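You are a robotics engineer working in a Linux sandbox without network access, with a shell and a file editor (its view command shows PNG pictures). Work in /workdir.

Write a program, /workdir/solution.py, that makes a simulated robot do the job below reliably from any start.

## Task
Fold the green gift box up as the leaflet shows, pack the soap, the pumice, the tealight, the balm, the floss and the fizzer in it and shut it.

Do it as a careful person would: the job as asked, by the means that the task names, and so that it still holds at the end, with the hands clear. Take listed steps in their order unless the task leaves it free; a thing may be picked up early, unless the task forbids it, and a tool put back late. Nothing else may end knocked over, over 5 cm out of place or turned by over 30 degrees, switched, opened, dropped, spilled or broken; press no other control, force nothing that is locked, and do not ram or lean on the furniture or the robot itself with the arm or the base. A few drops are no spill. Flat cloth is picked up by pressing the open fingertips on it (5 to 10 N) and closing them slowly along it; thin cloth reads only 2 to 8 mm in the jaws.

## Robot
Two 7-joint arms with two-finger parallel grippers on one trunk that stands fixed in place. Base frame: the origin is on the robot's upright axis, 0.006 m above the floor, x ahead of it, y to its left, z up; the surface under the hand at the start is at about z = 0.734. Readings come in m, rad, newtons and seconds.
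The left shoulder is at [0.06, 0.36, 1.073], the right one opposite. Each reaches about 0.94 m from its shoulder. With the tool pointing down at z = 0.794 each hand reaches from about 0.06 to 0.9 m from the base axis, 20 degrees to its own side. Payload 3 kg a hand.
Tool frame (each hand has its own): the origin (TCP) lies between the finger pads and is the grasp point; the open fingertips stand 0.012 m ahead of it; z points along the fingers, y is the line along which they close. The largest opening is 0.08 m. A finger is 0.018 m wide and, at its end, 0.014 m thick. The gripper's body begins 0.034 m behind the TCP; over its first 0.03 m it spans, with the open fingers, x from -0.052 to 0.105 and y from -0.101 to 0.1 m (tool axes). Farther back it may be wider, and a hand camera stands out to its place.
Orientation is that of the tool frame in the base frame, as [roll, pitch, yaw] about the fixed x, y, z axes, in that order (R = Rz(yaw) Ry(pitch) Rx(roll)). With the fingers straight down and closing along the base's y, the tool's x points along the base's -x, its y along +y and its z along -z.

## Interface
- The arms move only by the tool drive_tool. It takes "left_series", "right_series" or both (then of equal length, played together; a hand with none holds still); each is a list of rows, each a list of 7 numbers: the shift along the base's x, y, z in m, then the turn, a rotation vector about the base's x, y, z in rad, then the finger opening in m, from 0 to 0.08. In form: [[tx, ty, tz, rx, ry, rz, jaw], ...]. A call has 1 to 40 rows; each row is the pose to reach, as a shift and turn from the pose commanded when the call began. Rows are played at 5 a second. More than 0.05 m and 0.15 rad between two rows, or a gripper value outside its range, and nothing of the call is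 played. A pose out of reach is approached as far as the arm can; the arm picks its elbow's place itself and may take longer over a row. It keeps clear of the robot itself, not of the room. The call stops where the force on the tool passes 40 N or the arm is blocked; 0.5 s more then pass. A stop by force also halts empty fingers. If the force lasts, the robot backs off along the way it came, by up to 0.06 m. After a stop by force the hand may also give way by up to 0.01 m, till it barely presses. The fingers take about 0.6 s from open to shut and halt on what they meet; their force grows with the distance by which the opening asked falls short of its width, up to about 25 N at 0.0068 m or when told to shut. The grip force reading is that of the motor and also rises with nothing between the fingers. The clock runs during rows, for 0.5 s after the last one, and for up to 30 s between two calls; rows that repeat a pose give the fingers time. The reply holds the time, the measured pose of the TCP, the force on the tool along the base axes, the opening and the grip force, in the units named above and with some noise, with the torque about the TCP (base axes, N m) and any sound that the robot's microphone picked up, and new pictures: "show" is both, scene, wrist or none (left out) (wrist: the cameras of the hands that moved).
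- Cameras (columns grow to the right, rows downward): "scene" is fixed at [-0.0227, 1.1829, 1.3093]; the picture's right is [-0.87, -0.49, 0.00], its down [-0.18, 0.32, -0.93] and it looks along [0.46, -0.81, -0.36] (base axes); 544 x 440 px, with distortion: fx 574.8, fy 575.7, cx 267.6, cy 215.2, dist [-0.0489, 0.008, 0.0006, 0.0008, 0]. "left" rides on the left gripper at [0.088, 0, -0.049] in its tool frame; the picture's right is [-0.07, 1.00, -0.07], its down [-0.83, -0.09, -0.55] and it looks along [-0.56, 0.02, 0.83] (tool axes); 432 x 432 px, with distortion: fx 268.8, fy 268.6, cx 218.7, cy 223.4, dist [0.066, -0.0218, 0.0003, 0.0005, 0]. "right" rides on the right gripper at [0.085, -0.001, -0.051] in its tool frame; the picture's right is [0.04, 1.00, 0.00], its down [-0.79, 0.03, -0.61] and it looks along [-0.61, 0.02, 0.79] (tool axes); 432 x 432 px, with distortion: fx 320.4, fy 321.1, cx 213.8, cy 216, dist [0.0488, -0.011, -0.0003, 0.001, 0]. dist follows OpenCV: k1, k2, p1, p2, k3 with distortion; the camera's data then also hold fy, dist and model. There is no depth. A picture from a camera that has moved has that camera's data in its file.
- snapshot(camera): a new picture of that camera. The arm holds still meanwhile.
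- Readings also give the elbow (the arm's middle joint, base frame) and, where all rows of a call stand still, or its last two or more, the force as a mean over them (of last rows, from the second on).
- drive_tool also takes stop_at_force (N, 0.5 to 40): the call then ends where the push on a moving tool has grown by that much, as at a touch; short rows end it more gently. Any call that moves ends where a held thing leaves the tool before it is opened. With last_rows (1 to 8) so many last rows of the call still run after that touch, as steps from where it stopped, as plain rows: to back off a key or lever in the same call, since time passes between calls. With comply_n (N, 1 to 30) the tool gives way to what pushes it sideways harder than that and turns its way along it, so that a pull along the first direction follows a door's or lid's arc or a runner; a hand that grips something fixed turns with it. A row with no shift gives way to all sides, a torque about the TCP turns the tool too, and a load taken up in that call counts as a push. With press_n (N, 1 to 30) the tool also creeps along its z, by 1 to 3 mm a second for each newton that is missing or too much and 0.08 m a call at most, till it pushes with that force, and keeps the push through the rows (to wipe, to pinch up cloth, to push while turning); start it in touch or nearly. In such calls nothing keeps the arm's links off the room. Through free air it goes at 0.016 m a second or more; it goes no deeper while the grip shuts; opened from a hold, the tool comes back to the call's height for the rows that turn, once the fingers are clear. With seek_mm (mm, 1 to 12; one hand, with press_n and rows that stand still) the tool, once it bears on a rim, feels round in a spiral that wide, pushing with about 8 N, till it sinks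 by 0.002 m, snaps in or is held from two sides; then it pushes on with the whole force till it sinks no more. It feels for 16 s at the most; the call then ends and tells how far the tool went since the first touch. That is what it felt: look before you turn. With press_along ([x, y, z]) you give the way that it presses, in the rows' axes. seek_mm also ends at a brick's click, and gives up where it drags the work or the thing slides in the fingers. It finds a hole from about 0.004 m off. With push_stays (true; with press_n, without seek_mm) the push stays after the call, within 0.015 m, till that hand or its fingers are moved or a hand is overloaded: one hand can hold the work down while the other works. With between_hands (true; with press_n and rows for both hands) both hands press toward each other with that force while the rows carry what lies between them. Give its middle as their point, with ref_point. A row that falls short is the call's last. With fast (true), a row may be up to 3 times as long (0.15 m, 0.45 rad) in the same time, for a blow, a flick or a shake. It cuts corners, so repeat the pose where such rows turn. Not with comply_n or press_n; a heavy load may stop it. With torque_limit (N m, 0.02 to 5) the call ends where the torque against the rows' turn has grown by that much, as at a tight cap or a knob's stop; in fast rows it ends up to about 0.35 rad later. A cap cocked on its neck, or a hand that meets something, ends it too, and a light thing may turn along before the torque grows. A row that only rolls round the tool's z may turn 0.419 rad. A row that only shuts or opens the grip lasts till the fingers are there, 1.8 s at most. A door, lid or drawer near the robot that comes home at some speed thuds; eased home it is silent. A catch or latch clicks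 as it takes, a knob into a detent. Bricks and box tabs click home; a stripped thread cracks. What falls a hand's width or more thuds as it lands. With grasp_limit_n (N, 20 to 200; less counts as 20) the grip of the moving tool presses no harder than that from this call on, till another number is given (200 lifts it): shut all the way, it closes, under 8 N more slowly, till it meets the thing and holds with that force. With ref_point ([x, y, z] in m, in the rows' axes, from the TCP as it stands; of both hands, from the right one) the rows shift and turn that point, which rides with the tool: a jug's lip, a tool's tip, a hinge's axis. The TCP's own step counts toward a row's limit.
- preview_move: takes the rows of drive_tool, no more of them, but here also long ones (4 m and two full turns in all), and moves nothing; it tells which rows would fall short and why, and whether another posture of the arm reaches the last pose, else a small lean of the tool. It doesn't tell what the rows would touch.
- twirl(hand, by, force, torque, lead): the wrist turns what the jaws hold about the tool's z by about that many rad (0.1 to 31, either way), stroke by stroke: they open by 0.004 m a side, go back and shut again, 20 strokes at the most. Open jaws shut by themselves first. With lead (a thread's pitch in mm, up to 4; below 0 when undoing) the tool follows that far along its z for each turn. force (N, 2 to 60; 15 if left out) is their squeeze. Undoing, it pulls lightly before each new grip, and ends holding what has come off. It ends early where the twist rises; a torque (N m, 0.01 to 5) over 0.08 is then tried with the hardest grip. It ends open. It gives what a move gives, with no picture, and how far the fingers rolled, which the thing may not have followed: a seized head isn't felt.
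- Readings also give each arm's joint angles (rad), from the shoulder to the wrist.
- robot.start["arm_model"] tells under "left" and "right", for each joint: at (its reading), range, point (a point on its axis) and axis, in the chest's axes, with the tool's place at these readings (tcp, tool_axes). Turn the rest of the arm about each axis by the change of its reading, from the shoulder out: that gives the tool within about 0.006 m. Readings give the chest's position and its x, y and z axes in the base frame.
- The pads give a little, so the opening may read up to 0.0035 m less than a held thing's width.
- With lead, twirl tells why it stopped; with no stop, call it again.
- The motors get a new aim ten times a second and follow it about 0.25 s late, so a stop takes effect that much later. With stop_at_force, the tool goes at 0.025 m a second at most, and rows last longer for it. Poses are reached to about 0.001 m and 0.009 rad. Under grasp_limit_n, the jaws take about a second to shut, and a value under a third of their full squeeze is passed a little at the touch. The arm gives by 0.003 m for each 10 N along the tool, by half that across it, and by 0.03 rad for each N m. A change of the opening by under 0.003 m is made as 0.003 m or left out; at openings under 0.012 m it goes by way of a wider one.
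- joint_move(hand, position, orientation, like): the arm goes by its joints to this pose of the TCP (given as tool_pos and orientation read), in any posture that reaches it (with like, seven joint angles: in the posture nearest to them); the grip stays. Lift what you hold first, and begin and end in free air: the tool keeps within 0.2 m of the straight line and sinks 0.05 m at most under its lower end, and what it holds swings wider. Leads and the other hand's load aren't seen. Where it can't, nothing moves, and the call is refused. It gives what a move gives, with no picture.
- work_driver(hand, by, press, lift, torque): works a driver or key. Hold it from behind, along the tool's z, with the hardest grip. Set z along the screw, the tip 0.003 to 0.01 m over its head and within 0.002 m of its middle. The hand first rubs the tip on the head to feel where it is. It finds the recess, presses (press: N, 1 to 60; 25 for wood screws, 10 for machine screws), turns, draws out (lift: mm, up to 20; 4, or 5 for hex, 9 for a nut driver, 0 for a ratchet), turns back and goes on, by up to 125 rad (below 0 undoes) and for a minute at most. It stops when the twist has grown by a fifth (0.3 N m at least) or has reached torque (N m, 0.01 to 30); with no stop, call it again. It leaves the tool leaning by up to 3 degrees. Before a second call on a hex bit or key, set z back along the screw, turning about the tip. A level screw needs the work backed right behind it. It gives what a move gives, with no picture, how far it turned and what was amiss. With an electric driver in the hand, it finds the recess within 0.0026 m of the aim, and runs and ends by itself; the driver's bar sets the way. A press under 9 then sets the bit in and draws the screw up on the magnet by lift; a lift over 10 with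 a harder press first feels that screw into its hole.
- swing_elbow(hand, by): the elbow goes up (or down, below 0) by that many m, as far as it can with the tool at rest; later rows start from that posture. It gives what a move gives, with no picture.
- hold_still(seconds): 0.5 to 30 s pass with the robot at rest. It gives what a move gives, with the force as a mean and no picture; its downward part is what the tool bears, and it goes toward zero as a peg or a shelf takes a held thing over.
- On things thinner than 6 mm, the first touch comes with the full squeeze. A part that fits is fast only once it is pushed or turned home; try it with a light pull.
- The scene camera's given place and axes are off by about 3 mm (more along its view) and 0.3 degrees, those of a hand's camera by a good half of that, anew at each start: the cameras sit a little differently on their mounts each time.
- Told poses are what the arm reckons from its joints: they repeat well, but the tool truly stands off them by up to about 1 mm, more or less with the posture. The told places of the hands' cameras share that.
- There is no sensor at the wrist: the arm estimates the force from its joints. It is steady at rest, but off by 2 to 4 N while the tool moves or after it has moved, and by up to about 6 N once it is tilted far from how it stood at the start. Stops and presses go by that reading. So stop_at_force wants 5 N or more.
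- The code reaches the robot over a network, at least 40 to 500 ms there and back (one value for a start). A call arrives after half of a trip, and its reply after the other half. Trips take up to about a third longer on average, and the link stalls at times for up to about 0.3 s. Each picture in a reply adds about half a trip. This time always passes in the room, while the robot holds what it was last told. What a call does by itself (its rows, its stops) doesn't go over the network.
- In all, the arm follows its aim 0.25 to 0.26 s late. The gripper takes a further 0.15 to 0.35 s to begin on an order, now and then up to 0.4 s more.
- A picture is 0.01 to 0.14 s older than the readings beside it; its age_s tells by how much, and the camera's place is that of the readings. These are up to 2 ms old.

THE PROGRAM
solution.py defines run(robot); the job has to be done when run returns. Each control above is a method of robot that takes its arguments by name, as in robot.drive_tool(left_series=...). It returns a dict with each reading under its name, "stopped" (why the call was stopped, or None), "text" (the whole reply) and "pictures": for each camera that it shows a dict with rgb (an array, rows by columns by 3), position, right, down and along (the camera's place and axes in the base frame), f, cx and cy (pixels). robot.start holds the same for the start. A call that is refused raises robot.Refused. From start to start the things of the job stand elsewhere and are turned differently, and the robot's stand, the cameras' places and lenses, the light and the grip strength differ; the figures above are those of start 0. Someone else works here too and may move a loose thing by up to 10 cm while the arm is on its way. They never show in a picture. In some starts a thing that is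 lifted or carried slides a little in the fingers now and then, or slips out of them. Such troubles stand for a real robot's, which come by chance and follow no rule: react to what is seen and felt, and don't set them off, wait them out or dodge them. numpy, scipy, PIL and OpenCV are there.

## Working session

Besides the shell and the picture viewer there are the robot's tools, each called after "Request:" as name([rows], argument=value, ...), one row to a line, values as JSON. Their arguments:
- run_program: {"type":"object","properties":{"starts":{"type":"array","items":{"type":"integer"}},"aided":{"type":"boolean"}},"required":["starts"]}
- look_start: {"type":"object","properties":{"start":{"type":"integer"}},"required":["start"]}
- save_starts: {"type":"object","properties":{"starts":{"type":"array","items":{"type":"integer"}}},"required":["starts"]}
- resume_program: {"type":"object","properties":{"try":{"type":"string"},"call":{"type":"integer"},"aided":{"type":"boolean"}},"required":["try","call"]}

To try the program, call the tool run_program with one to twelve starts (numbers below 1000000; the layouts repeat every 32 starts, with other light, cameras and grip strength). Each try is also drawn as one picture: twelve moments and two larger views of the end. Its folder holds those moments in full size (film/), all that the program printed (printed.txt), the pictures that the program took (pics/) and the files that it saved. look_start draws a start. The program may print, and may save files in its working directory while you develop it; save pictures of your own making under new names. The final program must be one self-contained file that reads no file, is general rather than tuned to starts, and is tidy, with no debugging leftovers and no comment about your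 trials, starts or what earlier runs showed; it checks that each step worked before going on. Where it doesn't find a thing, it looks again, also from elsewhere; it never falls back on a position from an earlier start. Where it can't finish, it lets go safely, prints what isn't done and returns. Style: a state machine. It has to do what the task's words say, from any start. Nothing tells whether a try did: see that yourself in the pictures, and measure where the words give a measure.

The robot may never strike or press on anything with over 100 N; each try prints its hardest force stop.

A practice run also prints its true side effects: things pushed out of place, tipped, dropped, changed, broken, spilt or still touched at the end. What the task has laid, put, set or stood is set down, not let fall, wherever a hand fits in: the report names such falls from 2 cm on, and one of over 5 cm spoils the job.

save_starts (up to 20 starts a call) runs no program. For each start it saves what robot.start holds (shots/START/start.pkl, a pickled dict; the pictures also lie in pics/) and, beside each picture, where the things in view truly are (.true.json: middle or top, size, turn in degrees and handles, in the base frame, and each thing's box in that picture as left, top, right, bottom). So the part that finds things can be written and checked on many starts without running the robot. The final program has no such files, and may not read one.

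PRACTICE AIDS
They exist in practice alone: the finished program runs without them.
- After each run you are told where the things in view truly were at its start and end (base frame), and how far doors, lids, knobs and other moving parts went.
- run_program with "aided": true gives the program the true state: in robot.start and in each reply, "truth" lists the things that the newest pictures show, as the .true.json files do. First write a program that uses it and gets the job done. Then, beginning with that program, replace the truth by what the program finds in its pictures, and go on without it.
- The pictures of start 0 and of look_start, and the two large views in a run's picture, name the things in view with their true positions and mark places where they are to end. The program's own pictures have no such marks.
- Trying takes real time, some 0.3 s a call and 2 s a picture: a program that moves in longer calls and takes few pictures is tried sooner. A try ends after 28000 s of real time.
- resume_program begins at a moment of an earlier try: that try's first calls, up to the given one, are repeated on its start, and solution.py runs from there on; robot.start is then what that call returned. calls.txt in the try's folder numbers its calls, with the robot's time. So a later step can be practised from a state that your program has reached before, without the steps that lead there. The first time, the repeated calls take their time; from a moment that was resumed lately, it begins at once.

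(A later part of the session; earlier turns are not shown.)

Request:
run_program(starts=[326,329,332,333,334,335,336,337,338,339], aided=true)

```text
start 326: the program ran to its end; ended at 907 s after 410 calls; force stops 1, the hardest at 54 N; side effects: none; picture: runs/083_start326/film.png
truly, at the start (base frame, m): green gift box middle [0.556, -0.05, 0.75], turned 69.0 degrees; soap middle [0.508, 0.332, 0.758], turned 56.0 degrees; green gift box inside top [0.554, -0.05, 0.751], turned 69.0 degrees; pumice middle [0.685, 0.22, 0.759], turned 95.0 degrees; tealight middle [0.501, 0.243, 0.756], turned 118.0 degrees; balm middle [0.604, -0.329, 0.758], turned 93.0 degrees; floss middle [0.742, -0.22, 0.757], turned -47.0 degrees; fizzer middle [0.432, -0.297, 0.758], turned -59.0 degrees; green gift box right lid wing middle [0.439, 0.102, 0.75], turned to 0.0 degrees (shut 90.0, open 0.0); green gift box right back ear middle [0.518, 0.082, 0.75], turned to 0.0 degrees (shut 90.0, open 0.0); green gift box left side middle [0.517, -0.154, 0.75], turned to 0.0 degrees (shut 90.0, open 0.0); green gift box right side middle [0.595, 0.053, 0.75], turned to 0.0 degrees (shut 90.0, open 0.0); green gift box left back ear middle [0.44, -0.124, 0.75], turned to 0.0 degrees (shut 90.0, open 0.0); green gift box left front ear middle [0.595, -0.183, 0.75], turned to 0.0 degrees (shut 90.0, open 0.0); green gift box lid middle [0.405, 0.007, 0.75], turned to -0.0 degrees (shut 90.0, open 0.0); green gift box back wall middle [0.478, -0.021, 0.75], turned to -0.0 degrees (shut 90.0, open 0.0)
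truly, at the end (base frame, m): green gift box middle [0.484, 0.007, 0.75], turned -90.0 degrees; green gift box inside top [0.485, 0.007, 0.751], turned -90.0 degrees; green gift box left lid wing middle [0.489, 0.095, 0.775], turned to 87.5 degrees (shut 90.0, open 0.0); green gift box right lid wing middle [0.487, -0.08, 0.775], turned to 87.5 degrees (shut 90.0, open 0.0); green gift box left side middle [0.484, 0.098, 0.769], turned to 91.4 degrees (shut 90.0, open 0.0); green gift box right side middle [0.483, -0.084, 0.769], turned to 91.5 degrees (shut 90.0, open 0.0); green gift box lid middle [0.491, 0.007, 0.789], turned to 92.4 degrees (shut 90.0, open 0.0); green gift box back wall middle [0.549, 0.007, 0.769], turned to 86.5 degrees (shut 90.0, open 0.0); green gift box wall top middle [0.423, 0.008, 0.788], turned to 91.6 degrees (shut 90.0, open 0.0); green gift box lid flap middle [0.431, 0.008, 0.775], turned to 86.4 degrees (shut 90.0, open 0.0); green gift box inner wall middle [0.426, 0.008, 0.769], turned to 87.3 degrees (shut 90.0, open 0.0); green gift box front wall middle [0.419, 0.008, 0.769], turned to 89.2 degrees (shut 90.0, open 0.0); leaflet middle [0.938, 0.073, 0.881], turned -70.0 degrees
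truly, parts that move: green gift box right lid wing turns from 90 (shut) to 0 (open) degrees: 0 at the start, -0.5 to 103.6 on the way, 87.5 at the end; green gift box right back ear turns from 90 (shut) to 0 (open) degrees: 0 at the start, -65.1 to 155 on the way, 89.3 at the end; green gift box left side turns from 90 (shut) to 0 (open) degrees: 0 at the start, -0.1 to 156 on the way, 91.4 at the end; green gift box right side turns from 90 (shut) to 0 (open) degrees: 0 at the start, -0.1 to 156.2 on the way, 91.5 at the end; green gift box left back ear turns from 90 (shut) to 0 (open) degrees: 0 at the start, -64.5 to 155.2 on the way, 89.3 at the end; green gift box left front ear turns from 90 (shut) to 0 (open) degrees: 0 at the start, -64.5 to 161.7 on the way, 89.5 at the end; green gift box lid turns from 90 (shut) to 0 (open) degrees: -0 at the start, -0.7 to 92.4 on the way, 92.4 at the end; green gift box back wall turns from 90 (shut) to 0 (open) degrees: -0 at the start, -0.1 to 90.7 on the way, 86.5 at the end

start 329: the program ran to its end; ended at 933 s after 446 calls; force stops 0; side effects: none; picture: runs/083_start329/film.png
truly, at the start (base frame, m): green gift box middle [0.47, 0.117, 0.742], turned -108.0 degrees; soap middle [0.463, -0.1, 0.749], turned 174.0 degrees; green gift box inside top [0.471, 0.117, 0.743], turned -108.0 degrees; pumice middle [0.601, -0.198, 0.749], turned 30.0 degrees; tealight middle [0.518, 0.338, 0.748], turned 2.0 degrees; balm middle [0.369, 0.404, 0.749], turned 98.0 degrees; floss middle [0.595, 0.321, 0.748], turned 88.0 degrees; fizzer middle [0.614, -0.107, 0.75], turned -132.0 degrees; green gift box left side middle [0.504, 0.223, 0.742], turned to 0.0 degrees (shut 90.0, open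 0.0); green gift box left front ear middle [0.423, 0.248, 0.742], turned to 0.0 degrees (shut 90.0, open 0.0); green gift box right back ear middle [0.514, -0.013, 0.742], turned to 0.0 degrees (shut 90.0, open 0.0); green gift box right side middle [0.436, 0.012, 0.742], turned to 0.0 degrees (shut 90.0, open 0.0); green gift box left back ear middle [0.582, 0.197, 0.742], turned to 0.0 degrees (shut 90.0, open 0.0); green gift box right lid wing middle [0.595, -0.029, 0.742], turned to 0.0 degrees (shut 90.0, open 0.0); green gift box right front ear middle [0.356, 0.038, 0.742], turned to 0.0 degrees (shut 90.0, open 0.0); green gift box back wall middle [0.549, 0.092, 0.742], turned to -0.0 degrees (shut 90.0, open 0.0)
truly, at the end (base frame, m): green gift box middle [0.448, 0.011, 0.742], turned -88.0 degrees; green gift box inside top [0.45, 0.011, 0.743], turned -88.0 degrees; green gift box left lid wing middle [0.449, 0.099, 0.766], turned to 87.3 degrees (shut 90.0, open 0.0); green gift box right lid wing middle [0.456, -0.076, 0.766], turned to 87.5 degrees (shut 90.0, open 0.0); green gift box left side middle [0.444, 0.102, 0.761], turned to 90.7 degrees (shut 90.0, open 0.0); green gift box right side middle [0.452, -0.08, 0.761], turned to 91.4 degrees (shut 90.0, open 0.0); green gift box lid middle [0.455, 0.011, 0.78], turned to 93.2 degrees (shut 90.0, open 0.0); green gift box back wall middle [0.513, 0.014, 0.761], turned to 86.6 degrees (shut 90.0, open 0.0); green gift box wall top middle [0.387, 0.009, 0.779], turned to 93.3 degrees (shut 90.0, open 0.0); green gift box lid flap middle [0.395, 0.009, 0.765], turned to 85.2 degrees (shut 90.0, open 0.0); green gift box inner wall middle [0.391, 0.009, 0.761], turned to 86.3 degrees (shut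 90.0, open 0.0); green gift box front wall middle [0.384, 0.008, 0.761], turned to 89.2 degrees (shut 90.0, open 0.0); leaflet middle [0.901, 0.145, 0.873], turned -80.0 degrees
truly, parts that move: green gift box left side turns from 90 (shut) to 0 (open) degrees: 0 at the start, 0 to 155.6 on the way, 90.7 at the end; green gift box left front ear turns from 90 (shut) to 0 (open) degrees: 0 at the start, -63.1 to 163.7 on the way, 89.5 at the end; green gift box right back ear turns from 90 (shut) to 0 (open) degrees: 0 at the start, -61.2 to 159.7 on the way, 89.3 at the end; green gift box right side turns from 90 (shut) to 0 (open) degrees: 0 at the start, 0 to 155 on the way, 91.4 at the end; green gift box left back ear turns from 90 (shut) to 0 (open) degrees: 0 at the start, -63.1 to 159.6 on the way, 89.3 at the end; green gift box right lid wing turns from 90 (shut) to 0 (open) degrees: 0 at the start, -0.1 to 103.8 on the way, 87.5 at the end; green gift box right front ear turns from 90 (shut) to 0 (open) degrees: 0 at the start, -61.2 to 160.1 on the way, 89.5 at the end; green gift box back wall turns from 90 (shut) to 0 (open) degrees: -0 at the start, -0.3 to 90.7 on the way, 86.6 at the end

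start 332: the program ran to its end; ended at 1024 s after 425 calls; force stops 0; side effects: none; picture: runs/083_start332/film.png
truly, at the start (base frame, m): green gift box middle [0.564, 0.056, 0.732], turned -104.0 degrees; soap middle [0.499, 0.283, 0.74], turned 65.0 degrees; green gift box inside top [0.566, 0.055, 0.734], turned -104.0 degrees; pumice middle [0.52, -0.213, 0.74], turned -32.0 degrees; tealight middle [0.475, -0.163, 0.739], turned -155.0 degrees; balm middle [0.394, -0.063, 0.739], turned 64.0 degrees; floss middle [0.607, 0.25, 0.739], turned -40.0 degrees; fizzer middle [0.529, 0.406, 0.74], turned 105.0 degrees; green gift box left front ear middle [0.509, 0.183, 0.732], turned to 0.0 degrees (shut 90.0, open 0.0); green gift box left side middle [0.591, 0.163, 0.732], turned to 0.0 degrees (shut 90.0, open 0.0); green gift box inner wall middle [0.44, 0.087, 0.732], turned to 0.0 degrees (shut 90.0, open 0.0); green gift box wall top middle [0.462, 0.081, 0.732], turned to -0.0 degrees (shut 90.0, open 0.0); green gift box front wall middle [0.483, 0.076, 0.732], turned to -0.0 degrees (shut 90.0, open 0.0); green gift box left back ear middle [0.671, 0.143, 0.732], turned to 0.0 degrees (shut 90.0, open 0.0); green gift box right lid wing middle [0.699, -0.082, 0.732], turned to 0.0 degrees (shut 90.0, open 0.0); green gift box right back ear middle [0.618, -0.071, 0.732], turned to 0.0 degrees (shut 90.0, open 0.0)
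truly, at the end (base frame, m): green gift box middle [0.468, 0.018, 0.732], turned -85.0 degrees; green gift box inside top [0.47, 0.018, 0.734], turned -85.0 degrees; green gift box left lid wing middle [0.464, 0.105, 0.757], turned to 87.5 degrees (shut 90.0, open 0.0); green gift box right lid wing middle [0.481, -0.069, 0.757], turned to 87.5 degrees (shut 90.0, open 0.0); green gift box left side middle [0.459, 0.108, 0.751], turned to 91.5 degrees (shut 90.0, open 0.0); green gift box right side middle [0.477, -0.073, 0.751], turned to 91.5 degrees (shut 90.0, open 0.0); green gift box lid middle [0.475, 0.019, 0.771], turned to 92.8 degrees (shut 90.0, open 0.0); green gift box back wall middle [0.533, 0.024, 0.751], turned to 86.5 degrees (shut 90.0, open 0.0); green gift box wall top middle [0.407, 0.012, 0.77], turned to 94.5 degrees (shut 90.0, open 0.0); green gift box lid flap middle [0.416, 0.013, 0.757], turned to 86.1 degrees (shut 90.0, open 0.0); green gift box inner wall middle [0.411, 0.012, 0.751], turned to 84.4 degrees (shut 90.0, open 0.0); green gift box front wall middle [0.404, 0.012, 0.751], turned to 89.2 degrees (shut 90.0, open 0.0); leaflet middle [0.934, 0.082, 0.863], turned -76.0 degrees
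truly, parts that move: green gift box left front ear turns from 90 (shut) to 0 (open) degrees: 0 at the start, -63.8 to 164.5 on the way, 89.5 at the end; green gift box left side turns from 90 (shut) to 0 (open) degrees: 0 at the start, 0 to 155.8 on the way, 91.5 at the end; green gift box inner wall turns from 90 (shut) to 0 (open) degrees: 0 at the start, 0 to 109.2 on the way, 84.4 at the end; green gift box wall top turns from 90 (shut) to 0 (open) degrees: -0 at the start, -0 to 98.4 on the way, 94.5 at the end; green gift box front wall turns from 90 (shut) to 0 (open) degrees: -0 at the start, -0.2 to 91.7 on the way, 89.2 at the end; green gift box left back ear turns from 90 (shut) to 0 (open) degrees: 0 at the start, -63.8 to 159.1 on the way, 89.3 at the end; green gift box right lid wing turns from 90 (shut) to 0 (open) degrees: 0 at the start, -0.2 to 103.3 on the way, 87.5 at the end; green gift box right back ear turns from 90 (shut) to 0 (open) degrees: 0 at the start, -58.4 to 161.4 on the way, 89.3 at the end

start 333: the program ran to its end; ended at 967 s after 391 calls; force stops 0; side effects: none; picture: runs/083_start333/film.png
truly, at the start (base frame, m): green gift box middle [0.533, -0.126, 0.747], turned -80.0 degrees; soap middle [0.725, -0.306, 0.755], turned -114.0 degrees; green gift box inside top [0.534, -0.126, 0.748], turned -80.0 degrees; pumice middle [0.543, -0.299, 0.754], turned 10.0 degrees; tealight middle [0.62, 0.235, 0.753], turned 91.0 degrees; balm middle [0.585, 0.107, 0.755], turned -56.0 degrees; floss middle [0.64, -0.297, 0.754], turned -60.0 degrees; fizzer middle [0.437, 0.213, 0.755], turned 12.0 degrees; green gift box right side middle [0.551, -0.236, 0.747], turned to 0.0 degrees (shut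 90.0, open 0.0); green gift box right front ear middle [0.468, -0.249, 0.747], turned to 0.0 degrees (shut 90.0, open 0.0); green gift box right back ear middle [0.632, -0.221, 0.747], turned to 0.0 degrees (shut 90.0, open 0.0); green gift box front wall middle [0.451, -0.14, 0.747], turned to -0.0 degrees (shut 90.0, open 0.0); green gift box left back ear middle [0.595, -0.004, 0.747], turned to 0.0 degrees (shut 90.0, open 0.0); green gift box wall top middle [0.428, -0.144, 0.747], turned to -0.0 degrees (shut 90.0, open 0.0); green gift box back wall middle [0.615, -0.113, 0.747], turned to -0.0 degrees (shut 90.0, open 0.0); green gift box left side middle [0.514, -0.017, 0.747], turned to 0.0 degrees (shut 90.0, open 0.0)
truly, at the end (base frame, m): green gift box inside top [0.5, 0.008, 0.748], turned -88.0 degrees; green gift box left lid wing middle [0.5, 0.096, 0.772], turned to 87.5 degrees (shut 90.0, open 0.0); green gift box right lid wing middle [0.506, -0.08, 0.772], turned to 87.5 degrees (shut 90.0, open 0.0); green gift box left side middle [0.496, 0.099, 0.766], turned to 91.5 degrees (shut 90.0, open 0.0); green gift box right side middle [0.501, -0.083, 0.766], turned to 91.5 degrees (shut 90.0, open 0.0); green gift box lid middle [0.506, 0.008, 0.786], turned to 92.7 degrees (shut 90.0, open 0.0); green gift box back wall middle [0.564, 0.01, 0.766], turned to 86.5 degrees (shut 90.0, open 0.0); green gift box wall top middle [0.437, 0.006, 0.785], turned to 94.6 degrees (shut 90.0, open 0.0); green gift box lid flap middle [0.446, 0.006, 0.772], turned to 86.2 degrees (shut 90.0, open 0.0); green gift box inner wall middle [0.441, 0.006, 0.766], turned to 84.4 degrees (shut 90.0, open 0.0); green gift box front wall middle [0.434, 0.006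, 0.766], turned to 89.2 degrees (shut 90.0, open 0.0); leaflet middle [0.933, -0.1, 0.878], turned -81.0 degrees
truly, parts that move: green gift box right side turns from 90 (shut) to 0 (open) degrees: 0 at the start, 0 to 155.8 on the way, 91.5 at the end; green gift box right front ear turns from 90 (shut) to 0 (open) degrees: 0 at the start, -63.8 to 159.9 on the way, 89.5 at the end; green gift box right back ear turns from 90 (shut) to 0 (open) degrees: 0 at the start, -63.8 to 156.5 on the way, 89.3 at the end; green gift box front wall turns from 90 (shut) to 0 (open) degrees: -0 at the start, -0.1 to 91.7 on the way, 89.2 at the end; green gift box left back ear turns from 90 (shut) to 0 (open) degrees: 0 at the start, -66.7 to 161.2 on the way, 89.3 at the end; green gift box wall top turns from 90 (shut) to 0 (open) degrees: -0 at the start, -0 to 98.2 on the way, 94.6 at the end; green gift box back wall turns from 90 (shut) to 0 (open) degrees: -0 at the start, -0.1 to 90.7 on the way, 86.5 at the end; green gift box left side turns from 90 (shut) to 0 (open) degrees: 0 at the start, 0 to 156.7 on the way, 91.5 at the end

start 334: the program ran to its end; ended at 983 s after 476 calls; force stops 0; side effects: none; picture: runs/083_start334/film.png
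truly, at the start (base frame, m): green gift box middle [0.658, 0.029, 0.742], turned 91.0 degrees; soap middle [0.807, -0.185, 0.75], turned -36.0 degrees; green gift box inside top [0.656, 0.029, 0.744], turned 91.0 degrees; pumice middle [0.647, 0.226, 0.75], turned -170.0 degrees; tealight middle [0.692, -0.32, 0.749], turned 51.0 degrees; balm middle [0.565, 0.241, 0.75], turned 11.0 degrees; floss middle [0.776, 0.305, 0.749], turned 130.0 degrees; fizzer middle [0.673, -0.192, 0.75], turned -7.0 degrees; green gift box left back ear middle [0.577, -0.083, 0.742], turned to 0.0 degrees (shut 90.0, open 0.0); green gift box left side middle [0.659, -0.082, 0.742], turned to 0.0 degrees (shut 90.0, open 0.0); green gift box left lid wing middle [0.495, -0.074, 0.742], turned to 0.0 degrees (shut 90.0, open 0.0); green gift box right side middle [0.656, 0.139, 0.742], turned to -0.0 degrees (shut 90.0, open 0.0); green gift box right back ear middle [0.574, 0.138, 0.742], turned to 0.0 degrees (shut 90.0, open 0.0); green gift box right front ear middle [0.74, 0.14, 0.742], turned to 0.0 degrees (shut 90.0, open 0.0); green gift box left front ear middle [0.743, -0.081, 0.742], turned to 0.0 degrees (shut 90.0, open 0.0); green gift box back wall middle [0.574, 0.028, 0.742], turned to -0.0 degrees (shut 90.0, open 0.0)
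truly, at the end (base frame, m): green gift box inside top [0.599, 0.003, 0.744], turned -86.0 degrees; green gift box right lid wing middle [0.607, -0.084, 0.767], turned to 87.3 degrees (shut 90.0, open 0.0); green gift box left lid wing middle [0.596, 0.091, 0.767], turned to 87.5 degrees (shut 90.0, open 0.0); green gift box right side middle [0.603, -0.088, 0.762], turned to 90.8 degrees (shut 90.0, open 0.0); green gift box left side middle [0.592, 0.094, 0.762], turned to 91.2 degrees (shut 90.0, open 0.0); green gift box lid middle [0.604, 0.003, 0.781], turned to 92.5 degrees (shut 90.0, open 0.0); green gift box back wall middle [0.662, 0.007, 0.762], turned to 86.5 degrees (shut 90.0, open 0.0); green gift box wall top middle [0.536, -0.001, 0.78], turned to 90.4 degrees (shut 90.0, open 0.0); green gift box lid flap middle [0.544, 0.0, 0.768], turned to 86.2 degrees (shut 90.0, open 0.0); green gift box inner wall middle [0.54, -0.001, 0.762], turned to 88.7 degrees (shut 90.0, open 0.0); green gift box front wall middle [0.533, -0.001, 0.762], turned to 89.2 degrees (shut 90.0, open 0.0); leaflet middle [1.036, -0.07, 0.874], turned -98.0 degrees
truly, parts that move: green gift box left back ear turns from 90 (shut) to 0 (open) degrees: 0 at the start, -59.9 to 154.7 on the way, 89.3 at the end; green gift box left side turns from 90 (shut) to 0 (open) degrees: 0 at the start, 0 to 154.6 on the way, 91.2 at the end; green gift box left lid wing turns from 90 (shut) to 0 (open) degrees: 0 at the start, -0.1 to 104 on the way, 87.5 at the end; green gift box right side turns from 90 (shut) to 0 (open) degrees: -0 at the start, -0 to 153 on the way, 90.8 at the end; green gift box right back ear turns from 90 (shut) to 0 (open) degrees: 0 at the start, -54.5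 to 153.8 on the way, 89.3 at the end; green gift box right front ear turns from 90 (shut) to 0 (open) degrees: 0 at the start, -54.5 to 161 on the way, 89.5 at the end; green gift box left front ear turns from 90 (shut) to 0 (open) degrees: 0 at the start, -60 to 159.2 on the way, 89.5 at the end; green gift box back wall turns from 90 (shut) to 0 (open) degrees: -0 at the start, -0.1 to 90.7 on the way, 86.5 at the end

start 335: the program ran to its end; ended at 1091 s after 504 calls; force stops 0; side effects: none; picture: runs/083_start335/film.png
truly, at the start (base frame, m): green gift box middle [0.484, -0.066, 0.735], turned -77.0 degrees; soap middle [0.469, -0.408, 0.743], turned -76.0 degrees; green gift box inside top [0.486, -0.066, 0.737], turned -77.0 degrees; pumice middle [0.609, 0.369, 0.743], turned -143.0 degrees; tealight middle [0.402, 0.122, 0.741], turned -146.0 degrees; balm middle [0.445, 0.201, 0.742], turned -64.0 degrees; floss middle [0.54, -0.289, 0.743], turned 108.0 degrees; fizzer middle [0.587, 0.159, 0.743], turned 88.0 degrees; green gift box right back ear middle [0.59, -0.154, 0.735], turned to 0.0 degrees (shut 90.0, open 0.0); green gift box right side middle [0.51, -0.174, 0.735], turned to 0.0 degrees (shut 90.0, open 0.0); green gift box right lid wing middle [0.667, -0.126, 0.735], turned to 0.0 degrees (shut 90.0, open 0.0); green gift box right front ear middle [0.428, -0.193, 0.735], turned to 0.0 degrees (shut 90.0, open 0.0); green gift box back wall middle [0.565, -0.047, 0.735], turned to -0.0 degrees (shut 90.0, open 0.0); green gift box left lid wing middle [0.62, 0.07, 0.735], turned to 0.0 degrees (shut 90.0, open 0.0); green gift box lid middle [0.641, -0.028, 0.735], turned to -0.0 degrees (shut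 90.0, open 0.0); green gift box left back ear middle [0.539, 0.06, 0.735], turned to 0.0 degrees (shut 90.0, open 0.0)
truly, at the end (base frame, m): green gift box inside top [0.467, -0.026, 0.737], turned -93.0 degrees; green gift box left lid wing middle [0.475, 0.061, 0.76], turned to 87.6 degrees (shut 90.0, open 0.0); green gift box right lid wing middle [0.465, -0.113, 0.76], turned to 87.5 degrees (shut 90.0, open 0.0); green gift box left side middle [0.471, 0.065, 0.754], turned to 91.5 degrees (shut 90.0, open 0.0); green gift box right side middle [0.46, -0.117, 0.754], turned to 91.5 degrees (shut 90.0, open 0.0); green gift box lid middle [0.473, -0.026, 0.774], turned to 92.5 degrees (shut 90.0, open 0.0); green gift box back wall middle [0.531, -0.03, 0.754], turned to 86.5 degrees (shut 90.0, open 0.0); green gift box wall top middle [0.405, -0.022, 0.773], turned to 95.0 degrees (shut 90.0, open 0.0); green gift box lid flap middle [0.413, -0.023, 0.76], turned to 86.3 degrees (shut 90.0, open 0.0); green gift box inner wall middle [0.408, -0.022, 0.754], turned to 84.0 degrees (shut 90.0, open 0.0); green gift box front wall middle [0.401, -0.022, 0.754], turned to 89.2 degrees (shut 90.0, open 0.0)
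truly, parts that move: green gift box right back ear turns from 90 (shut) to 0 (open) degrees: 0 at the start, -67 to 156 on the way, 89.3 at the end; green gift box right side turns from 90 (shut) to 0 (open) degrees: 0 at the start, -0.1 to 156.8 on the way, 91.5 at the end; green gift box right lid wing turns from 90 (shut) to 0 (open) degrees: 0 at the start, -0.1 to 103 on the way, 87.5 at the end; green gift box right front ear turns from 90 (shut) to 0 (open) degrees: 0 at the start, -67.1 to 159.9 on the way, 89.5 at the end; green gift box back wall turns from 90 (shut) to 0 (open) degrees: -0 at the start, -0.1 to 90.7 on the way, 86.5 at the end; green gift box left lid wing turns from 90 (shut) to 0 (open) degrees: 0 at the start, -0.5 to 103.3 on the way, 87.6 at the end; green gift box lid turns from 90 (shut) to 0 (open) degrees: -0 at the start, -0.6 to 92.5 on the way, 92.5 at the end; green gift box left back ear turns from 90 (shut) to 0 (open) degrees: 0 at the start, -67.7 to 158.3 on the way, 89.3 at the end

start 336: the program ran to its end; ended at 892 s after 368 calls; force stops 0; side effects: none; picture: runs/083_start336/film.png
truly, at the start (base frame, m): green gift box middle [0.604, -0.101, 0.733], turned -95.0 degrees; soap middle [0.529, 0.118, 0.741], turned -40.0 degrees; green gift box inside top [0.606, -0.101, 0.735], turned -95.0 degrees; pumice middle [0.63, 0.13, 0.741], turned 143.0 degrees; tealight middle [0.516, 0.259, 0.739], turned -149.0 degrees; balm middle [0.512, -0.301, 0.741], turned 144.0 degrees; floss middle [0.535, -0.394, 0.74], turned -70.0 degrees; fizzer middle [0.713, -0.391, 0.741], turned -1.0 degrees; green gift box left front ear middle [0.531, 0.017, 0.733], turned to 0.0 degrees (shut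 90.0, open 0.0); green gift box left side middle [0.615, 0.009, 0.733], turned to 0.0 degrees (shut 90.0, open 0.0); green gift box right side middle [0.594, -0.211, 0.733], turned to 0.0 degrees (shut 90.0, open 0.0); green gift box right front ear middle [0.51, -0.203, 0.733], turned to 0.0 degrees (shut 90.0, open 0.0); green gift box right back ear middle [0.676, -0.218, 0.733], turned to 0.0 degrees (shut 90.0, open 0.0); green gift box left back ear middle [0.697, 0.001, 0.733], turned to 0.0 degrees (shut 90.0, open 0.0); green gift box front wall middle [0.522, -0.093, 0.733], turned to -0.0 degrees (shut 90.0, open 0.0); green gift box wall top middle [0.499, -0.091, 0.733], turned to -0.0 degrees (shut 90.0, open 0.0)
truly, at the end (base frame, m): green gift box middle [0.547, 0.007, 0.733], turned -86.0 degrees; green gift box inside top [0.548, 0.007, 0.735], turned -86.0 degrees; green gift box right lid wing middle [0.557, -0.08, 0.758], turned to 87.5 degrees (shut 90.0, open 0.0); green gift box left lid wing middle [0.545, 0.094, 0.758], turned to 87.5 degrees (shut 90.0, open 0.0); green gift box right side middle [0.553, -0.084, 0.752], turned to 91.4 degrees (shut 90.0, open 0.0); green gift box left side middle [0.54, 0.097, 0.752], turned to 91.5 degrees (shut 90.0, open 0.0); green gift box lid middle [0.554, 0.007, 0.772], turned to 92.6 degrees (shut 90.0, open 0.0); green gift box back wall middle [0.612, 0.011, 0.752], turned to 86.5 degrees (shut 90.0, open 0.0); green gift box wall top middle [0.486, 0.002, 0.771], turned to 94.5 degrees (shut 90.0, open 0.0); green gift box lid flap middle [0.494, 0.003, 0.758], turned to 86.3 degrees (shut 90.0, open 0.0); green gift box inner wall middle [0.49, 0.003, 0.752], turned to 84.4 degrees (shut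 90.0, open 0.0); green gift box front wall middle [0.482, 0.002, 0.752], turned to 89.2 degrees (shut 90.0, open 0.0)
truly, parts that move: green gift box left front ear turns from 90 (shut) to 0 (open) degrees: 0 at the start, -62.3 to 164.1 on the way, 89.5 at the end; green gift box left side turns from 90 (shut) to 0 (open) degrees: 0 at the start, 0 to 155.3 on the way, 91.5 at the end; green gift box right side turns from 90 (shut) to 0 (open) degrees: 0 at the start, 0 to 156 on the way, 91.4 at the end; green gift box right front ear turns from 90 (shut) to 0 (open) degrees: 0 at the start, -64.4 to 159.9 on the way, 89.5 at the end; green gift box right back ear turns from 90 (shut) to 0 (open) degrees: 0 at the start, -64.4 to 152.5 on the way, 89.3 at the end; green gift box left back ear turns from 90 (shut) to 0 (open) degrees: 0 at the start, -62.2 to 160.6 on the way, 89.3 at the end; green gift box front wall turns from 90 (shut) to 0 (open) degrees: -0 at the start, -0.1 to 91.6 on the way, 89.2 at the end; green gift box wall top turns from 90 (shut) to 0 (open) degrees: -0 at the start, -0 to 98.6 on the way, 94.5 at the end

start 337: the program ran to its end; ended at 781 s after 381 calls; force stops 0; side effects: none; picture: runs/083_start337/film.png
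truly, at the start (base frame, m): green gift box middle [0.569, -0.122, 0.749], turned -115.0 degrees; soap middle [0.525, 0.188, 0.757], turned -48.0 degrees; green gift box inside top [0.57, -0.122, 0.75], turned -115.0 degrees; pumice middle [0.657, 0.094, 0.757], turned 162.0 degrees; tealight middle [0.518, -0.451, 0.755], turned -109.0 degrees; balm middle [0.643, -0.445, 0.756], turned -27.0 degrees; floss middle [0.766, 0.099, 0.757], turned 136.0 degrees; fizzer middle [0.534, -0.382, 0.758], turned -7.0 degrees; green gift box left front ear middle [0.539, 0.014, 0.749], turned to 0.0 degrees (shut 90.0, open 0.0); green gift box left side middle [0.615, -0.021, 0.749], turned to 0.0 degrees (shut 90.0, open 0.0); green gift box inner wall middle [0.453, -0.068, 0.749], turned to -0.0 degrees (shut 90.0, open 0.0); green gift box wall top middle [0.473, -0.077, 0.749], turned to -0.0 degrees (shut 90.0, open 0.0); green gift box front wall middle [0.493, -0.086, 0.749], turned to -0.0 degrees (shut 90.0, open 0.0); green gift box left back ear middle [0.69, -0.056, 0.749], turned to 0.0 degrees (shut 90.0, open 0.0); green gift box right front ear middle [0.446, -0.186, 0.749], turned to -0.0 degrees (shut 90.0, open 0.0); green gift box right side middle [0.522, -0.222, 0.749], turned to 0.0 degrees (shut 90.0, open 0.0)
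truly, at the end (base frame, m): green gift box inside top [0.574, 0.0, 0.75], turned -94.0 degrees; green gift box left lid wing middle [0.583, 0.087, 0.774], turned to 87.2 degrees (shut 90.0, open 0.0); green gift box right lid wing middle [0.571, -0.088, 0.774], turned to 87.3 degrees (shut 90.0, open 0.0); green gift box left side middle [0.578, 0.091, 0.768], turned to 90.5 degrees (shut 90.0, open 0.0); green gift box right side middle [0.566, -0.091, 0.768], turned to 90.7 degrees (shut 90.0, open 0.0); green gift box lid middle [0.579, -0.001, 0.788], turned to 92.6 degrees (shut 90.0, open 0.0); green gift box back wall middle [0.637, -0.005, 0.768], turned to 86.5 degrees (shut 90.0, open 0.0); green gift box wall top middle [0.511, 0.004, 0.787], turned to 92.4 degrees (shut 90.0, open 0.0); green gift box lid flap middle [0.52, 0.003, 0.774], turned to 86.3 degrees (shut 90.0, open 0.0); green gift box inner wall middle [0.515, 0.004, 0.768], turned to 86.5 degrees (shut 90.0, open 0.0); green gift box front wall middle [0.508, 0.004, 0.768], turned to 89.2 degrees (shut 90.0, open 0.0)
truly, parts that move: green gift box left front ear turns from 90 (shut) to 0 (open) degrees: 0 at the start, -61.3 to 161.3 on the way, 89.5 at the end; green gift box left side turns from 90 (shut) to 0 (open) degrees: 0 at the start, 0 to 155 on the way, 90.5 at the end; green gift box inner wall turns from 90 (shut) to 0 (open) degrees: -0 at the start, -0 to 108.6 on the way, 86.5 at the end; green gift box wall top turns from 90 (shut) to 0 (open) degrees: -0 at the start, -0 to 98.2 on the way, 92.4 at the end; green gift box front wall turns from 90 (shut) to 0 (open) degrees: -0 at the start, -0 to 91.5 on the way, 89.2 at the end; green gift box left back ear turns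 from 90 (shut) to 0 (open) degrees: 0 at the start, -61.3 to 156.4 on the way, 89.3 at the end; green gift box right front ear turns from 90 (shut) to 0 (open) degrees: -0 at the start, -62.6 to 159.6 on the way, 89.5 at the end; green gift box right side turns from 90 (shut) to 0 (open) degrees: 0 at the start, 0 to 155.4 on the way, 90.7 at the end

start 338: the program ran to its end; ended at 824 s after 388 calls; force stops 1, the hardest at 40 N; side effects: none; picture: runs/083_start338/film.png
truly, at the start (base frame, m): green gift box middle [0.494, 0.023, 0.732], turned -120.0 degrees; soap middle [0.722, -0.252, 0.74], turned 49.0 degrees; green gift box inside top [0.496, 0.022, 0.733], turned -120.0 degrees; pumice middle [0.559, -0.266, 0.74], turned -149.0 degrees; tealight middle [0.726, 0.241, 0.738], turned 28.0 degrees; balm middle [0.44, -0.244, 0.739], turned -57.0 degrees; floss middle [0.564, 0.166, 0.739], turned -88.0 degrees; fizzer middle [0.505, 0.252, 0.739], turned -119.0 degrees; green gift box right lid wing middle [0.587, -0.146, 0.732], turned to 0.0 degrees (shut 90.0, open 0.0); green gift box right back ear middle [0.512, -0.114, 0.732], turned to 0.0 degrees (shut 90.0, open 0.0); green gift box lid flap middle [0.699, -0.093, 0.732], turned to 0.0 degrees (shut 90.0, open 0.0); green gift box lid middle [0.635, -0.057, 0.732], turned to -0.0 degrees (shut 90.0, open 0.0); green gift box left front ear middle [0.475, 0.16, 0.732], turned to 0.0 degrees (shut 90.0, open 0.0); green gift box left side middle [0.549, 0.119, 0.732], turned to 0.0 degrees (shut 90.0, open 0.0); green gift box back wall middle [0.567, -0.018, 0.732], turned to -0.0 degrees (shut 90.0, open 0.0); green gift box right side middle [0.44, -0.073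, 0.732], turned to 0.0 degrees (shut 90.0, open 0.0)
truly, at the end (base frame, m): green gift box inside top [0.485, 0.001, 0.733], turned -91.0 degrees; green gift box right lid wing middle [0.487, -0.087, 0.757], turned to 87.5 degrees (shut 90.0, open 0.0); green gift box left lid wing middle [0.489, 0.088, 0.757], turned to 87.5 degrees (shut 90.0, open 0.0); green gift box right side middle [0.483, -0.09, 0.751], turned to 91.5 degrees (shut 90.0, open 0.0); green gift box left side middle [0.485, 0.092, 0.751], turned to 91.5 degrees (shut 90.0, open 0.0); green gift box lid middle [0.491, 0.0, 0.771], turned to 92.8 degrees (shut 90.0, open 0.0); green gift box back wall middle [0.549, 0.0, 0.751], turned to 86.5 degrees (shut 90.0, open 0.0); green gift box wall top middle [0.423, 0.001, 0.77], turned to 93.4 degrees (shut 90.0, open 0.0); green gift box lid flap middle [0.431, 0.001, 0.757], turned to 85.1 degrees (shut 90.0, open 0.0); green gift box inner wall middle [0.426, 0.001, 0.751], turned to 86.7 degrees (shut 90.0, open 0.0); green gift box front wall middle [0.419, 0.001, 0.751], turned to 89.3 degrees (shut 90.0, open 0.0); leaflet middle [0.944, 0.008, 0.863], turned -72.0 degrees
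truly, parts that move: green gift box right lid wing turns from 90 (shut) to 0 (open) degrees: 0 at the start, -0.7 to 103.8 on the way, 87.5 at the end; green gift box right back ear turns from 90 (shut) to 0 (open) degrees: 0 at the start, -66.9 to 154.6 on the way, 89.3 at the end; green gift box lid flap turns from 90 (shut) to 0 (open) degrees: 0 at the start, -8.7 to 107.3 on the way, 85.1 at the end; green gift box lid turns from 90 (shut) to 0 (open) degrees: -0 at the start, -0.1 to 92.8 on the way, 92.8 at the end; green gift box left front ear turns from 90 (shut) to 0 (open) degrees: 0 at the start, -67.7 to 158.1 on the way, 89.5 at the end; green gift box left side turns from 90 (shut) to 0 (open) degrees: 0 at the start, 0 to 157 on the way, 91.5 at the end; green gift box back wall turns from 90 (shut) to 0 (open) degrees: -0 at the start, -0.3 to 90.7 on the way, 86.5 at the end; green gift box right side turns from 90 (shut) to 0 (open) degrees: 0 at the start, 0 to 156.8 on the way, 91.5 at the end

start 339: the program ran to its end; ended at 881 s after 416 calls; force stops 0; side effects: none; picture: runs/083_start339/film.png
truly, at the start (base frame, m): green gift box middle [0.565, -0.031, 0.734], turned -100.0 degrees; soap middle [0.672, -0.333, 0.742], turned 102.0 degrees; green gift box inside top [0.567, -0.032, 0.736], turned -100.0 degrees; pumice middle [0.579, -0.227, 0.742], turned 72.0 degrees; tealight middle [0.66, 0.302, 0.741], turned -25.0 degrees; balm middle [0.728, 0.171, 0.741], turned -53.0 degrees; floss middle [0.481, -0.212, 0.741], turned 156.0 degrees; fizzer middle [0.659, 0.139, 0.743], turned 39.0 degrees; green gift box left front ear middle [0.503, 0.092, 0.734], turned to 0.0 degrees (shut 90.0,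 open 0.0); green gift box left side middle [0.586, 0.077, 0.734], turned to 0.0 degrees (shut 90.0, open 0.0); green gift box left back ear middle [0.667, 0.062, 0.734], turned to 0.0 degrees (shut 90.0, open 0.0); green gift box right side middle [0.545, -0.14, 0.734], turned to 0.0 degrees (shut 90.0, open 0.0); green gift box front wall middle [0.484, -0.016, 0.734], turned to -0.0 degrees (shut 90.0, open 0.0); green gift box wall top middle [0.462, -0.012, 0.734], turned to -0.0 degrees (shut 90.0, open 0.0); green gift box inner wall middle [0.44, -0.008, 0.734], turned to -0.0 degrees (shut 90.0, open 0.0); green gift box right back ear middle [0.627, -0.155, 0.734], turned to 0.0 degrees (shut 90.0, open 0.0)
truly, at the end (base frame, m): green gift box middle [0.552, 0.0, 0.734], turned -92.0 degrees; green gift box inside top [0.553, 0.0, 0.736], turned -92.0 degrees; green gift box left lid wing middle [0.559, 0.088, 0.76], turned to 87.5 degrees (shut 90.0, open 0.0); green gift box right lid wing middle [0.553, -0.088, 0.76], turned to 87.3 degrees (shut 90.0, open 0.0); green gift box left side middle [0.555, 0.091, 0.754], turned to 91.3 degrees (shut 90.0, open 0.0); green gift box right side middle [0.549, -0.091, 0.754], turned to 90.7 degrees (shut 90.0, open 0.0); green gift box lid middle [0.559, 0.0, 0.773], turned to 92.6 degrees (shut 90.0, open 0.0); green gift box back wall middle [0.617, -0.002, 0.754], turned to 86.5 degrees (shut 90.0, open 0.0); green gift box wall top middle [0.491, 0.002, 0.772], turned to 93.6 degrees (shut 90.0, open 0.0); green gift box lid flap middle [0.499, 0.002, 0.76], turned to 86.3 degrees (shut 90.0, open 0.0); green gift box inner wall middle [0.495, 0.002, 0.753], turned to 85.4 degrees (shut 90.0, open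 0.0); green gift box front wall middle [0.487, 0.002, 0.754], turned to 89.2 degrees (shut 90.0, open 0.0); leaflet middle [1.018, -0.06, 0.866], turned -102.0 degrees
truly, parts that move: green gift box left front ear turns from 90 (shut) to 0 (open) degrees: 0 at the start, -62.2 to 161.4 on the way, 89.5 at the end; green gift box left side turns from 90 (shut) to 0 (open) degrees: 0 at the start, 0 to 155.3 on the way, 91.3 at the end; green gift box left back ear turns from 90 (shut) to 0 (open) degrees: 0 at the start, -62.2 to 159.9 on the way, 89.3 at the end; green gift box right side turns from 90 (shut) to 0 (open) degrees: 0 at the start, 0 to 155.1 on the way, 90.7 at the end; green gift box front wall turns from 90 (shut) to 0 (open) degrees: -0 at the start, -0.1 to 91.7 on the way, 89.2 at the end; green gift box wall top turns from 90 (shut) to 0 (open) degrees: -0 at the start, -0 to 98.3 on the way, 93.6 at the end; green gift box inner wall turns from 90 (shut) to 0 (open) degrees: -0 at the start, -0 to 108.4 on the way, 85.4 at the end; green gift box right back ear turns from 90 (shut) to 0 (open) degrees: 0 at the start, -61.6 to 156.1 on the way, 89.3 at the end
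```

```bash
cd /workdir; dev/s 083
```

```text
== 083_start326
> feel_table 19 t17  table 748.5 [0.748, 0.751] 375.0 -89.4 [0.98, 0.95, 0.95, 0.85, 0.83, 0.68]
 28 [-1 err [ 0.3 -0.5  0.1]][1 err [ 0.1  0.  -0.5]]37 teal pumi flos 
raise_sides: the thing has left the fingers
 77 FEEL_B SLIDE 93 SLIDE 104 SLIDE 116 RAISE_-1 127 RAISE_1 138 141 SLIDE 152 FOLD_E1 165 FOLD_E-1 179 SLIDE 190 ROLL_F-1 click LOCK_F-1(F4,27) 213 216 CREASE1 
> crease_lid 234 t491  box sup 0.69 err [-0.7  1.3] -0.9 at [ -1. 108.] -0 ba 43 li 1/0 lw -4/0 rw 84/57
 CREASE-1 
> crease_lid 250 t529  box sup 0.67 err [-0.7  1.5] 0.3 at [ -0. 108.] -0 ba 42 li 2/0 lw 39/56 rw 73/57
 CREASE-1 263 266 soap 283 pumi 302 teal 321 balm 340 flos 362 fizz 382 {balm 0.94 -0.3 -4.6  w-0 r6} 388LOWER_-1(F9,31) TUCK_F-1 PRESS_-1 
> check_lid 405 t900  box sup 0.74 err [-0.8  1.5] -0.7 at [ -7. 108.] -1 ba 85/86 li 94/92
The box is folded, packed and shut.
end 410 906 cpu 36
== 083_start329
> feel_table 19 t15  table 740.3 [0.74, 0.743] 333.0 -87.0 [0.98, 0.92, 0.88, 0.86, 0.82, 0.81]
 30 [-1 err [-0.  -0.3 -0.4]][1 err [0.1 0.6 0.5]]39 soap pumi 
   LEFT 63
raise_sides: stopped in row 7 (right hand): the held thing left the tool
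 68 fizz 82 FEEL_B SLIDE 98 RAISE_-1 111 SLIDE 122 RAISE_1(F26,11) 133 136 SLIDE 147 FOLD_E1 161 SLIDE 173 FOLD_E-1 187 SLIDE 198 ROLL_F-1 click LOCK_F-1(F4,28) 
> fold_front 220 t441  box sup 0.91 err [0.6 0.4] -0.2 at [ 68. 111.] -0 fr 91 to 51/83 in 55 ls 93/91 rs 91/92
 223 SLIDE 234 CREASE1 252 CREASE-1 268 CREASE-1 281 284 soap 
pack: the soap is no longer under the hand
 299 soap 320 pumi {pumi 0.95 -0.1 0.3  -1 w-1 ((0, 1, 2), 0)} 341 teal 360 balm 379 flos 398 fizz 
  slot [-1.  2.] room 0.7
 418 424LOWER_-1(F8,29) TUCK_F-1 PRESS_-1 
> check_lid 441 t926  box sup 0.71 err [0.6 0.3] 0.3 at [ -5. 116.] -1 ba 91/87 li 89/93
The box is folded, packed and shut.
end 446 932 cpu 39
== 083_start332
> feel_table 19 t22  table 730.9 [0.731, 0.734] 351.0 -84.0 [0.97, 0.90, 0.89, 0.84, 0.81, 0.80]
 28 [-1 err [-0.3  0.  -1.7]][1 err [-0.3 -0.2 -0.1]]37 balm teal pumi flos 84 FEEL_B SLIDE 100 RAISE_-1 112 SLIDE 123 RAISE_1 134 137 SLIDE 148 FOLD_E1 161 SLIDE 174 FOLD_E-1 187 SLIDE 198 ROLL_F-1 click LOCK_F-1(F2,27) 221 224 SLIDE 235 CREASE1 253 CREASE-1 269 CREASE-1 282 285 soap 302 pumi 321 teal 340 balm 359 flos 378 fizz 397 403LOWER_-1(F6,27) TUCK_F-1 PRESS_-1 
> check_lid 420 t1016  box sup 0.74 err [ 0.3 -1.1] 0.1 at [ -5. 118.] -1 ba 86/86 li 93/93
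The box is folded, packed and shut.
end 425 1023 cpu 39
== 083_start333
> feel_table 19 t22  table 745.8 [0.745, 0.748] 382.5 -88.4 [0.99, 0.96, 0.93, 0.93, 0.90, 0.90]
 29 [-1 err [ 0.  -0.1  0.4]][1 err [0.7 0.1 0.7]]38 fizz pumi balm teal 85 FEEL_B SLIDE 101 RAISE_-1 113 RAISE_1 124 127 SLIDE 138 FOLD_E1 151 FOLD_E-1 164 SLIDE 175 click ROLL_F-1 LOCK_F-1 197 200 CREASE1 218 CREASE-1 234 CREASE-1 247 250 soap 267 pumi 286 teal 305 balm 324 flos 344 fizz 363 {balm 0.97 -0. -5.  w-1 r9} 369LOWER_-1(F6,28) TUCK_F-1 PRESS_-1 
> check_lid 386 t959  box sup 0.83 err [ 1.2 -0.8] -0.3 at [ -4. 117.] 0 ba 91/86 li 89/93
The box is folded, packed and shut.
end 391 966 cpu 35
== 083_start334
> feel_table 19 t17  table 740.9 [0.741, 0.744] 511.5 -87.4 [0.98, 0.98, 0.94, 0.90, 0.87, 0.77]
 28 [-1 err [-0.6 -0.5 -0.6]][1 err [-0.3  0.5 -0.1]]37 balm pumi fizz soap 84 FEEL_B SLIDE 100 
   REACH 105 [left hand out of reach, approached as far as the arm can: row 8 (row 8: the arm would meet the other arm; short by 0.007 m and 0.052 rad)]
raise_sides: a pose is out of reach
   REACH 108 [left hand out of reach, approached as far as the arm can: row 1 (row 1: the arm would meet the other arm; short by 0.01 m and 0.0 rad)]
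   REACH 109 [right hand out of reach, approached as far as the arm can: row 1 (row 1: the arm would meet the other arm; short by 0.01 m and 0.0 rad)]
 109 
raise_sides: stopped in row 9 (left hand): the arm was blocked (arm near the other arm)
   REACH 121 [right hand out of reach, approached as far as the arm can: row 1 (row 1: the arm would meet the other arm; short by 0.009 m and 0.0 rad)]
 121 
   REACH 129 [left hand out of reach, approached as far as the arm can: row 8 (row 8: the arm would meet the other arm; short by 0.008 m and 0.052 rad)]
raise_sides: a pose is out of reach
   REACH 132 [left hand out of reach, approached as far as the arm can: row 1 (row 1: the arm would meet the other arm; short by 0.01 m and 0.0 rad)]
   REACH 133 [right hand out of reach, approached as far as the arm can: row 1 (row 1: the arm would meet the other arm; short by 0.01 m and 0.0 rad)]
 133 
   REACH 141 [left hand out of reach, approached as far as the arm can: row 8 (row 8: the arm would meet the other arm; short by 0.008 m and 0.052 rad)]
raise_sides: a pose is out of reach
   REACH 144 [left hand out of reach, approached as far as the arm can: row 1 (row 1: the arm would meet the other arm; short by 0.009 m and 0.0 rad)]
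   REACH 145 [right hand out of reach, approached as far as the arm can: row 4 (row 4: the arm would meet the other arm; short by 0.01 m and 0.0 rad)]
 145 
   REACH 154 [left hand out of reach, approached as far as the arm can: row 8 (row 8: the arm would meet the other arm; short by 0.008 m and 0.052 rad)]
raise_sides: a pose is out of reach
   REACH 157 [left hand out of reach, approached as far as the arm can: row 1 (row 1: the arm would meet the other arm; short by 0.01 m and 0.0 rad)]
   REACH 158 [right hand out of reach, approached as far as the arm can: row 4 (row 4: the arm would meet the other arm; short by 0.01 m and 0.0 rad)]
 158 SLIDE 173 SLIDE 187 RAISE_-1 199 RAISE_1 210 213 SLIDE 224 FOLD_E1 237 FOLD_E-1 250 SLIDE 261 ROLL_F-1 click LOCK_F-1 282 285 CREASE1 303 CREASE-1 319 CREASE-1 332 336 soap 353 pumi 372 teal 391 balm 411 {balm 0.92 -4.3 -0.2  w-1 r10} flos 430 fizz 449 {balm 0.92 -4.3 -0.8  w-1 r10} 455LOWER_1(F28,7) TUCK_F1 PRESS_1 
> check_lid 472 t978  box sup 0.80 err [-0.9 -0.9] -0.6 at [ 2. 85.] 1 ba 85/86 li 94/92
The box is folded, packed and shut.
end 476 983 cpu 40
== 083_start335
> feel_table 19 t17  table 733.9 [0.734, 0.737] 351.0 -92.8 [0.97, 0.96, 0.96, 0.87, 0.86, 0.83]
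> check_cameras 25 t37   REACH 26 [right hand out of reach, approached as far as the arm can: row 6 (row 6: joint 5, 6 at its end (1 is at the shoulder); short by 0.036 m and 0.0 rad)]
 30 [-1 err [ 0.1 -0.2  0. ]][1 err [-0.   0.2 -0. ]]39 teal balm fizz 77 FEEL_B SLIDE 93 RAISE_-1 105 SLIDE 116 RAISE_1 127 130 SLIDE 141 FOLD_E1 154 SLIDE 165 FOLD_E-1 178 SLIDE 189 ROLL_F-1 click LOCK_F-1 
> fold_front 213 t443  box sup 0.86 err [0.4 0.7] -0.4 at [ 20. 112.] -1 fr 90 to 54/86 in 53 ls 93/92 rs 92/92
 216 CREASE1 
> crease_lid 234 t489  box sup 0.65 err [0.2 0. ] -0.5 at [ 21. 112.] -1 ba 43 li 3/0 lw -2/0 rw 43/56
 CREASE-1 250 CREASE1 263 266 soap 
   LEFT 280
pack: stopped in row 24 (right hand): the held thing left the tool
 285 soap {soap 0.95 0.8 0.  -0 w0 ((0, 1, 2), 0)} 
   LEFT 304
pack: stopped in row 5 (right hand): the held thing left the tool
 309 soap {soap 0.96 0.8 0.3  0 w-0 ((0, 1, 2), 0)} 330 pumi 349 teal 369 balm 
   LEFT 385
pack: stopped in row 11 (left hand): the held thing left the tool
 390 balm {balm 1.00 0.8 -0.  w-1 ((0, 1, 2), 0)} 415 flos 
   LEFT 431
pack: stopped in row 12 (right hand): the held thing left the tool
 436 flos 457 fizz 476 482LOWER_1(F29,6) TUCK_F1 PRESS_1 
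> check_lid 499 t1084  box sup 0.64 err [0.7 0.5] -0.6 at [ 20. 116.] -1 ba 89/86 li 90/92
The box is folded, packed and shut.
end 504 1090 cpu 45
== 083_start336
> feel_table 19 t20  table 731.8 [0.732, 0.735] 435.0 -87.4 [0.94, 0.94, 0.93, 0.92, 0.91, 0.76]
 29 [-1 err [ 0.2  0.  -0.3]][1 err [-0.   0.4 -0.3]]38 soap pumi 64 FEEL_B SLIDE 80 RAISE_-1 92 RAISE_1 103 106 SLIDE 117 FOLD_E1 130 FOLD_E-1 143 SLIDE 154 ROLL_F-1 click LOCK_F-1 175 178 CREASE1 196 CREASE-1 212 CREASE-1 225 228 soap 245 pumi 264 teal 283 balm 302 flos 321 fizz 340 346LOWER_1(F28,5) TUCK_F1 PRESS_1 
> check_lid 363 t884  box sup 0.70 err [0.1 0.8] 0.2 at [ -3. 112.] 2 ba 90/86 li 89/93
The box is folded, packed and shut.
end 368 891 cpu 34
== 083_start337
> feel_table 19 t12  table 747.8 [0.747, 0.75] 460.5 -93.2 [0.98, 0.97, 0.94, 0.92, 0.89, 0.80]
 28 [-1 err [0.2 0.1 0.4]][1 err [-0.3  0.2 -0.2]]37 soap pumi flos 75 FEEL_B SLIDE 91 RAISE_-1 104 RAISE_1 115 118 SLIDE 129 FOLD_E1 142 FOLD_E-1 155 SLIDE 166 ROLL_F-1 click LOCK_F-1 188 191 CREASE1 209 CREASE-1 225 CREASE1 238 241 soap 258 pumi 277 teal 296 balm 315 flos 334 fizz 353 359LOWER_-1(F6,28) TUCK_F-1 PRESS_-1 
> check_lid 376 t775  box sup 0.78 err [0.3 0.9] 0.1 at [ -7. 112.] -1 ba 90/86 li 89/93
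The box is folded, packed and shut.
end 381 781 cpu 35
== 083_start338
> feel_table 19 t13  table 730.6 [0.73, 0.733] 370.5 -90.8 [0.99, 0.98, 0.95, 0.89, 0.88, 0.87]
 28 [-1 err [ 0.6 -0.4  0.1]][1 err [-0.5  0.6  0.1]]37 balm flos teal 74 
raise_sides: stopped in row 6 (right hand): F at 40 N
 87 SLIDE 98 RAISE_-1 110 RAISE_1 121 124 SLIDE 135 FOLD_E1 148 FOLD_E-1 161 SLIDE 172 ROLL_F-1 click LOCK_F-1 194 197 CREASE1 215 CREASE-1 231 CREASE1 244 247 soap 264 pumi 283 teal 302 balm 321 flos 340 fizz 360 {balm 0.94 -2. -3.7  w-1 r8} 366LOWER_1(F32,4) TUCK_F1 PRESS_1 
> check_lid 383 t818  box sup 0.63 err [-0.6 -0.7] 0.4 at [ -2. 113.] 0 ba 91/86 li 88/93
The box is folded, packed and shut.
end 388 824 cpu 35
== 083_start339
> feel_table 19 t15  table 733.6 [0.733, 0.736] 435.0 -91.4 [0.99, 0.95, 0.82, 0.79, 0.79, 0.75]
 28 [-1 err [ 0.6 -0.5  0.9]][1 err [-0.2  0.3  0. ]]37 flos SET_DO(F2,7) pumi fizz balm 83 FEEL_B SLIDE 99 RAISE_-1 112 RAISE_1 123 126 SLIDE 137 FOLD_E1 150 FOLD_E-1 163 SLIDE 174 ROLL_F-1 click LOCK_F-1 195 198 CREASE1 216 CREASE-1 232 CREASE1 245 248 soap 265 pumi 284 teal 
   LEFT 300
pack: stopped in row 8 (left hand): the held thing left the tool
 305 teal {teal 0.97 0.8 -1.1  w0 ((0, 1, 2), 0)} 331 balm 350 flos 369 fizz 388 {balm 0.90 -0.8 -3.6  w-1 r9} 394LOWER_-1(F5,32) TUCK_F-1 PRESS_-1 
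> check_lid 411 t874  box sup 0.71 err [ 0.3 -0.4] 0.1 at [ -2. 117.] -1 ba 85/86 li 93/93
The box is folded, packed and shut.
end 416 880 cpu 37
```

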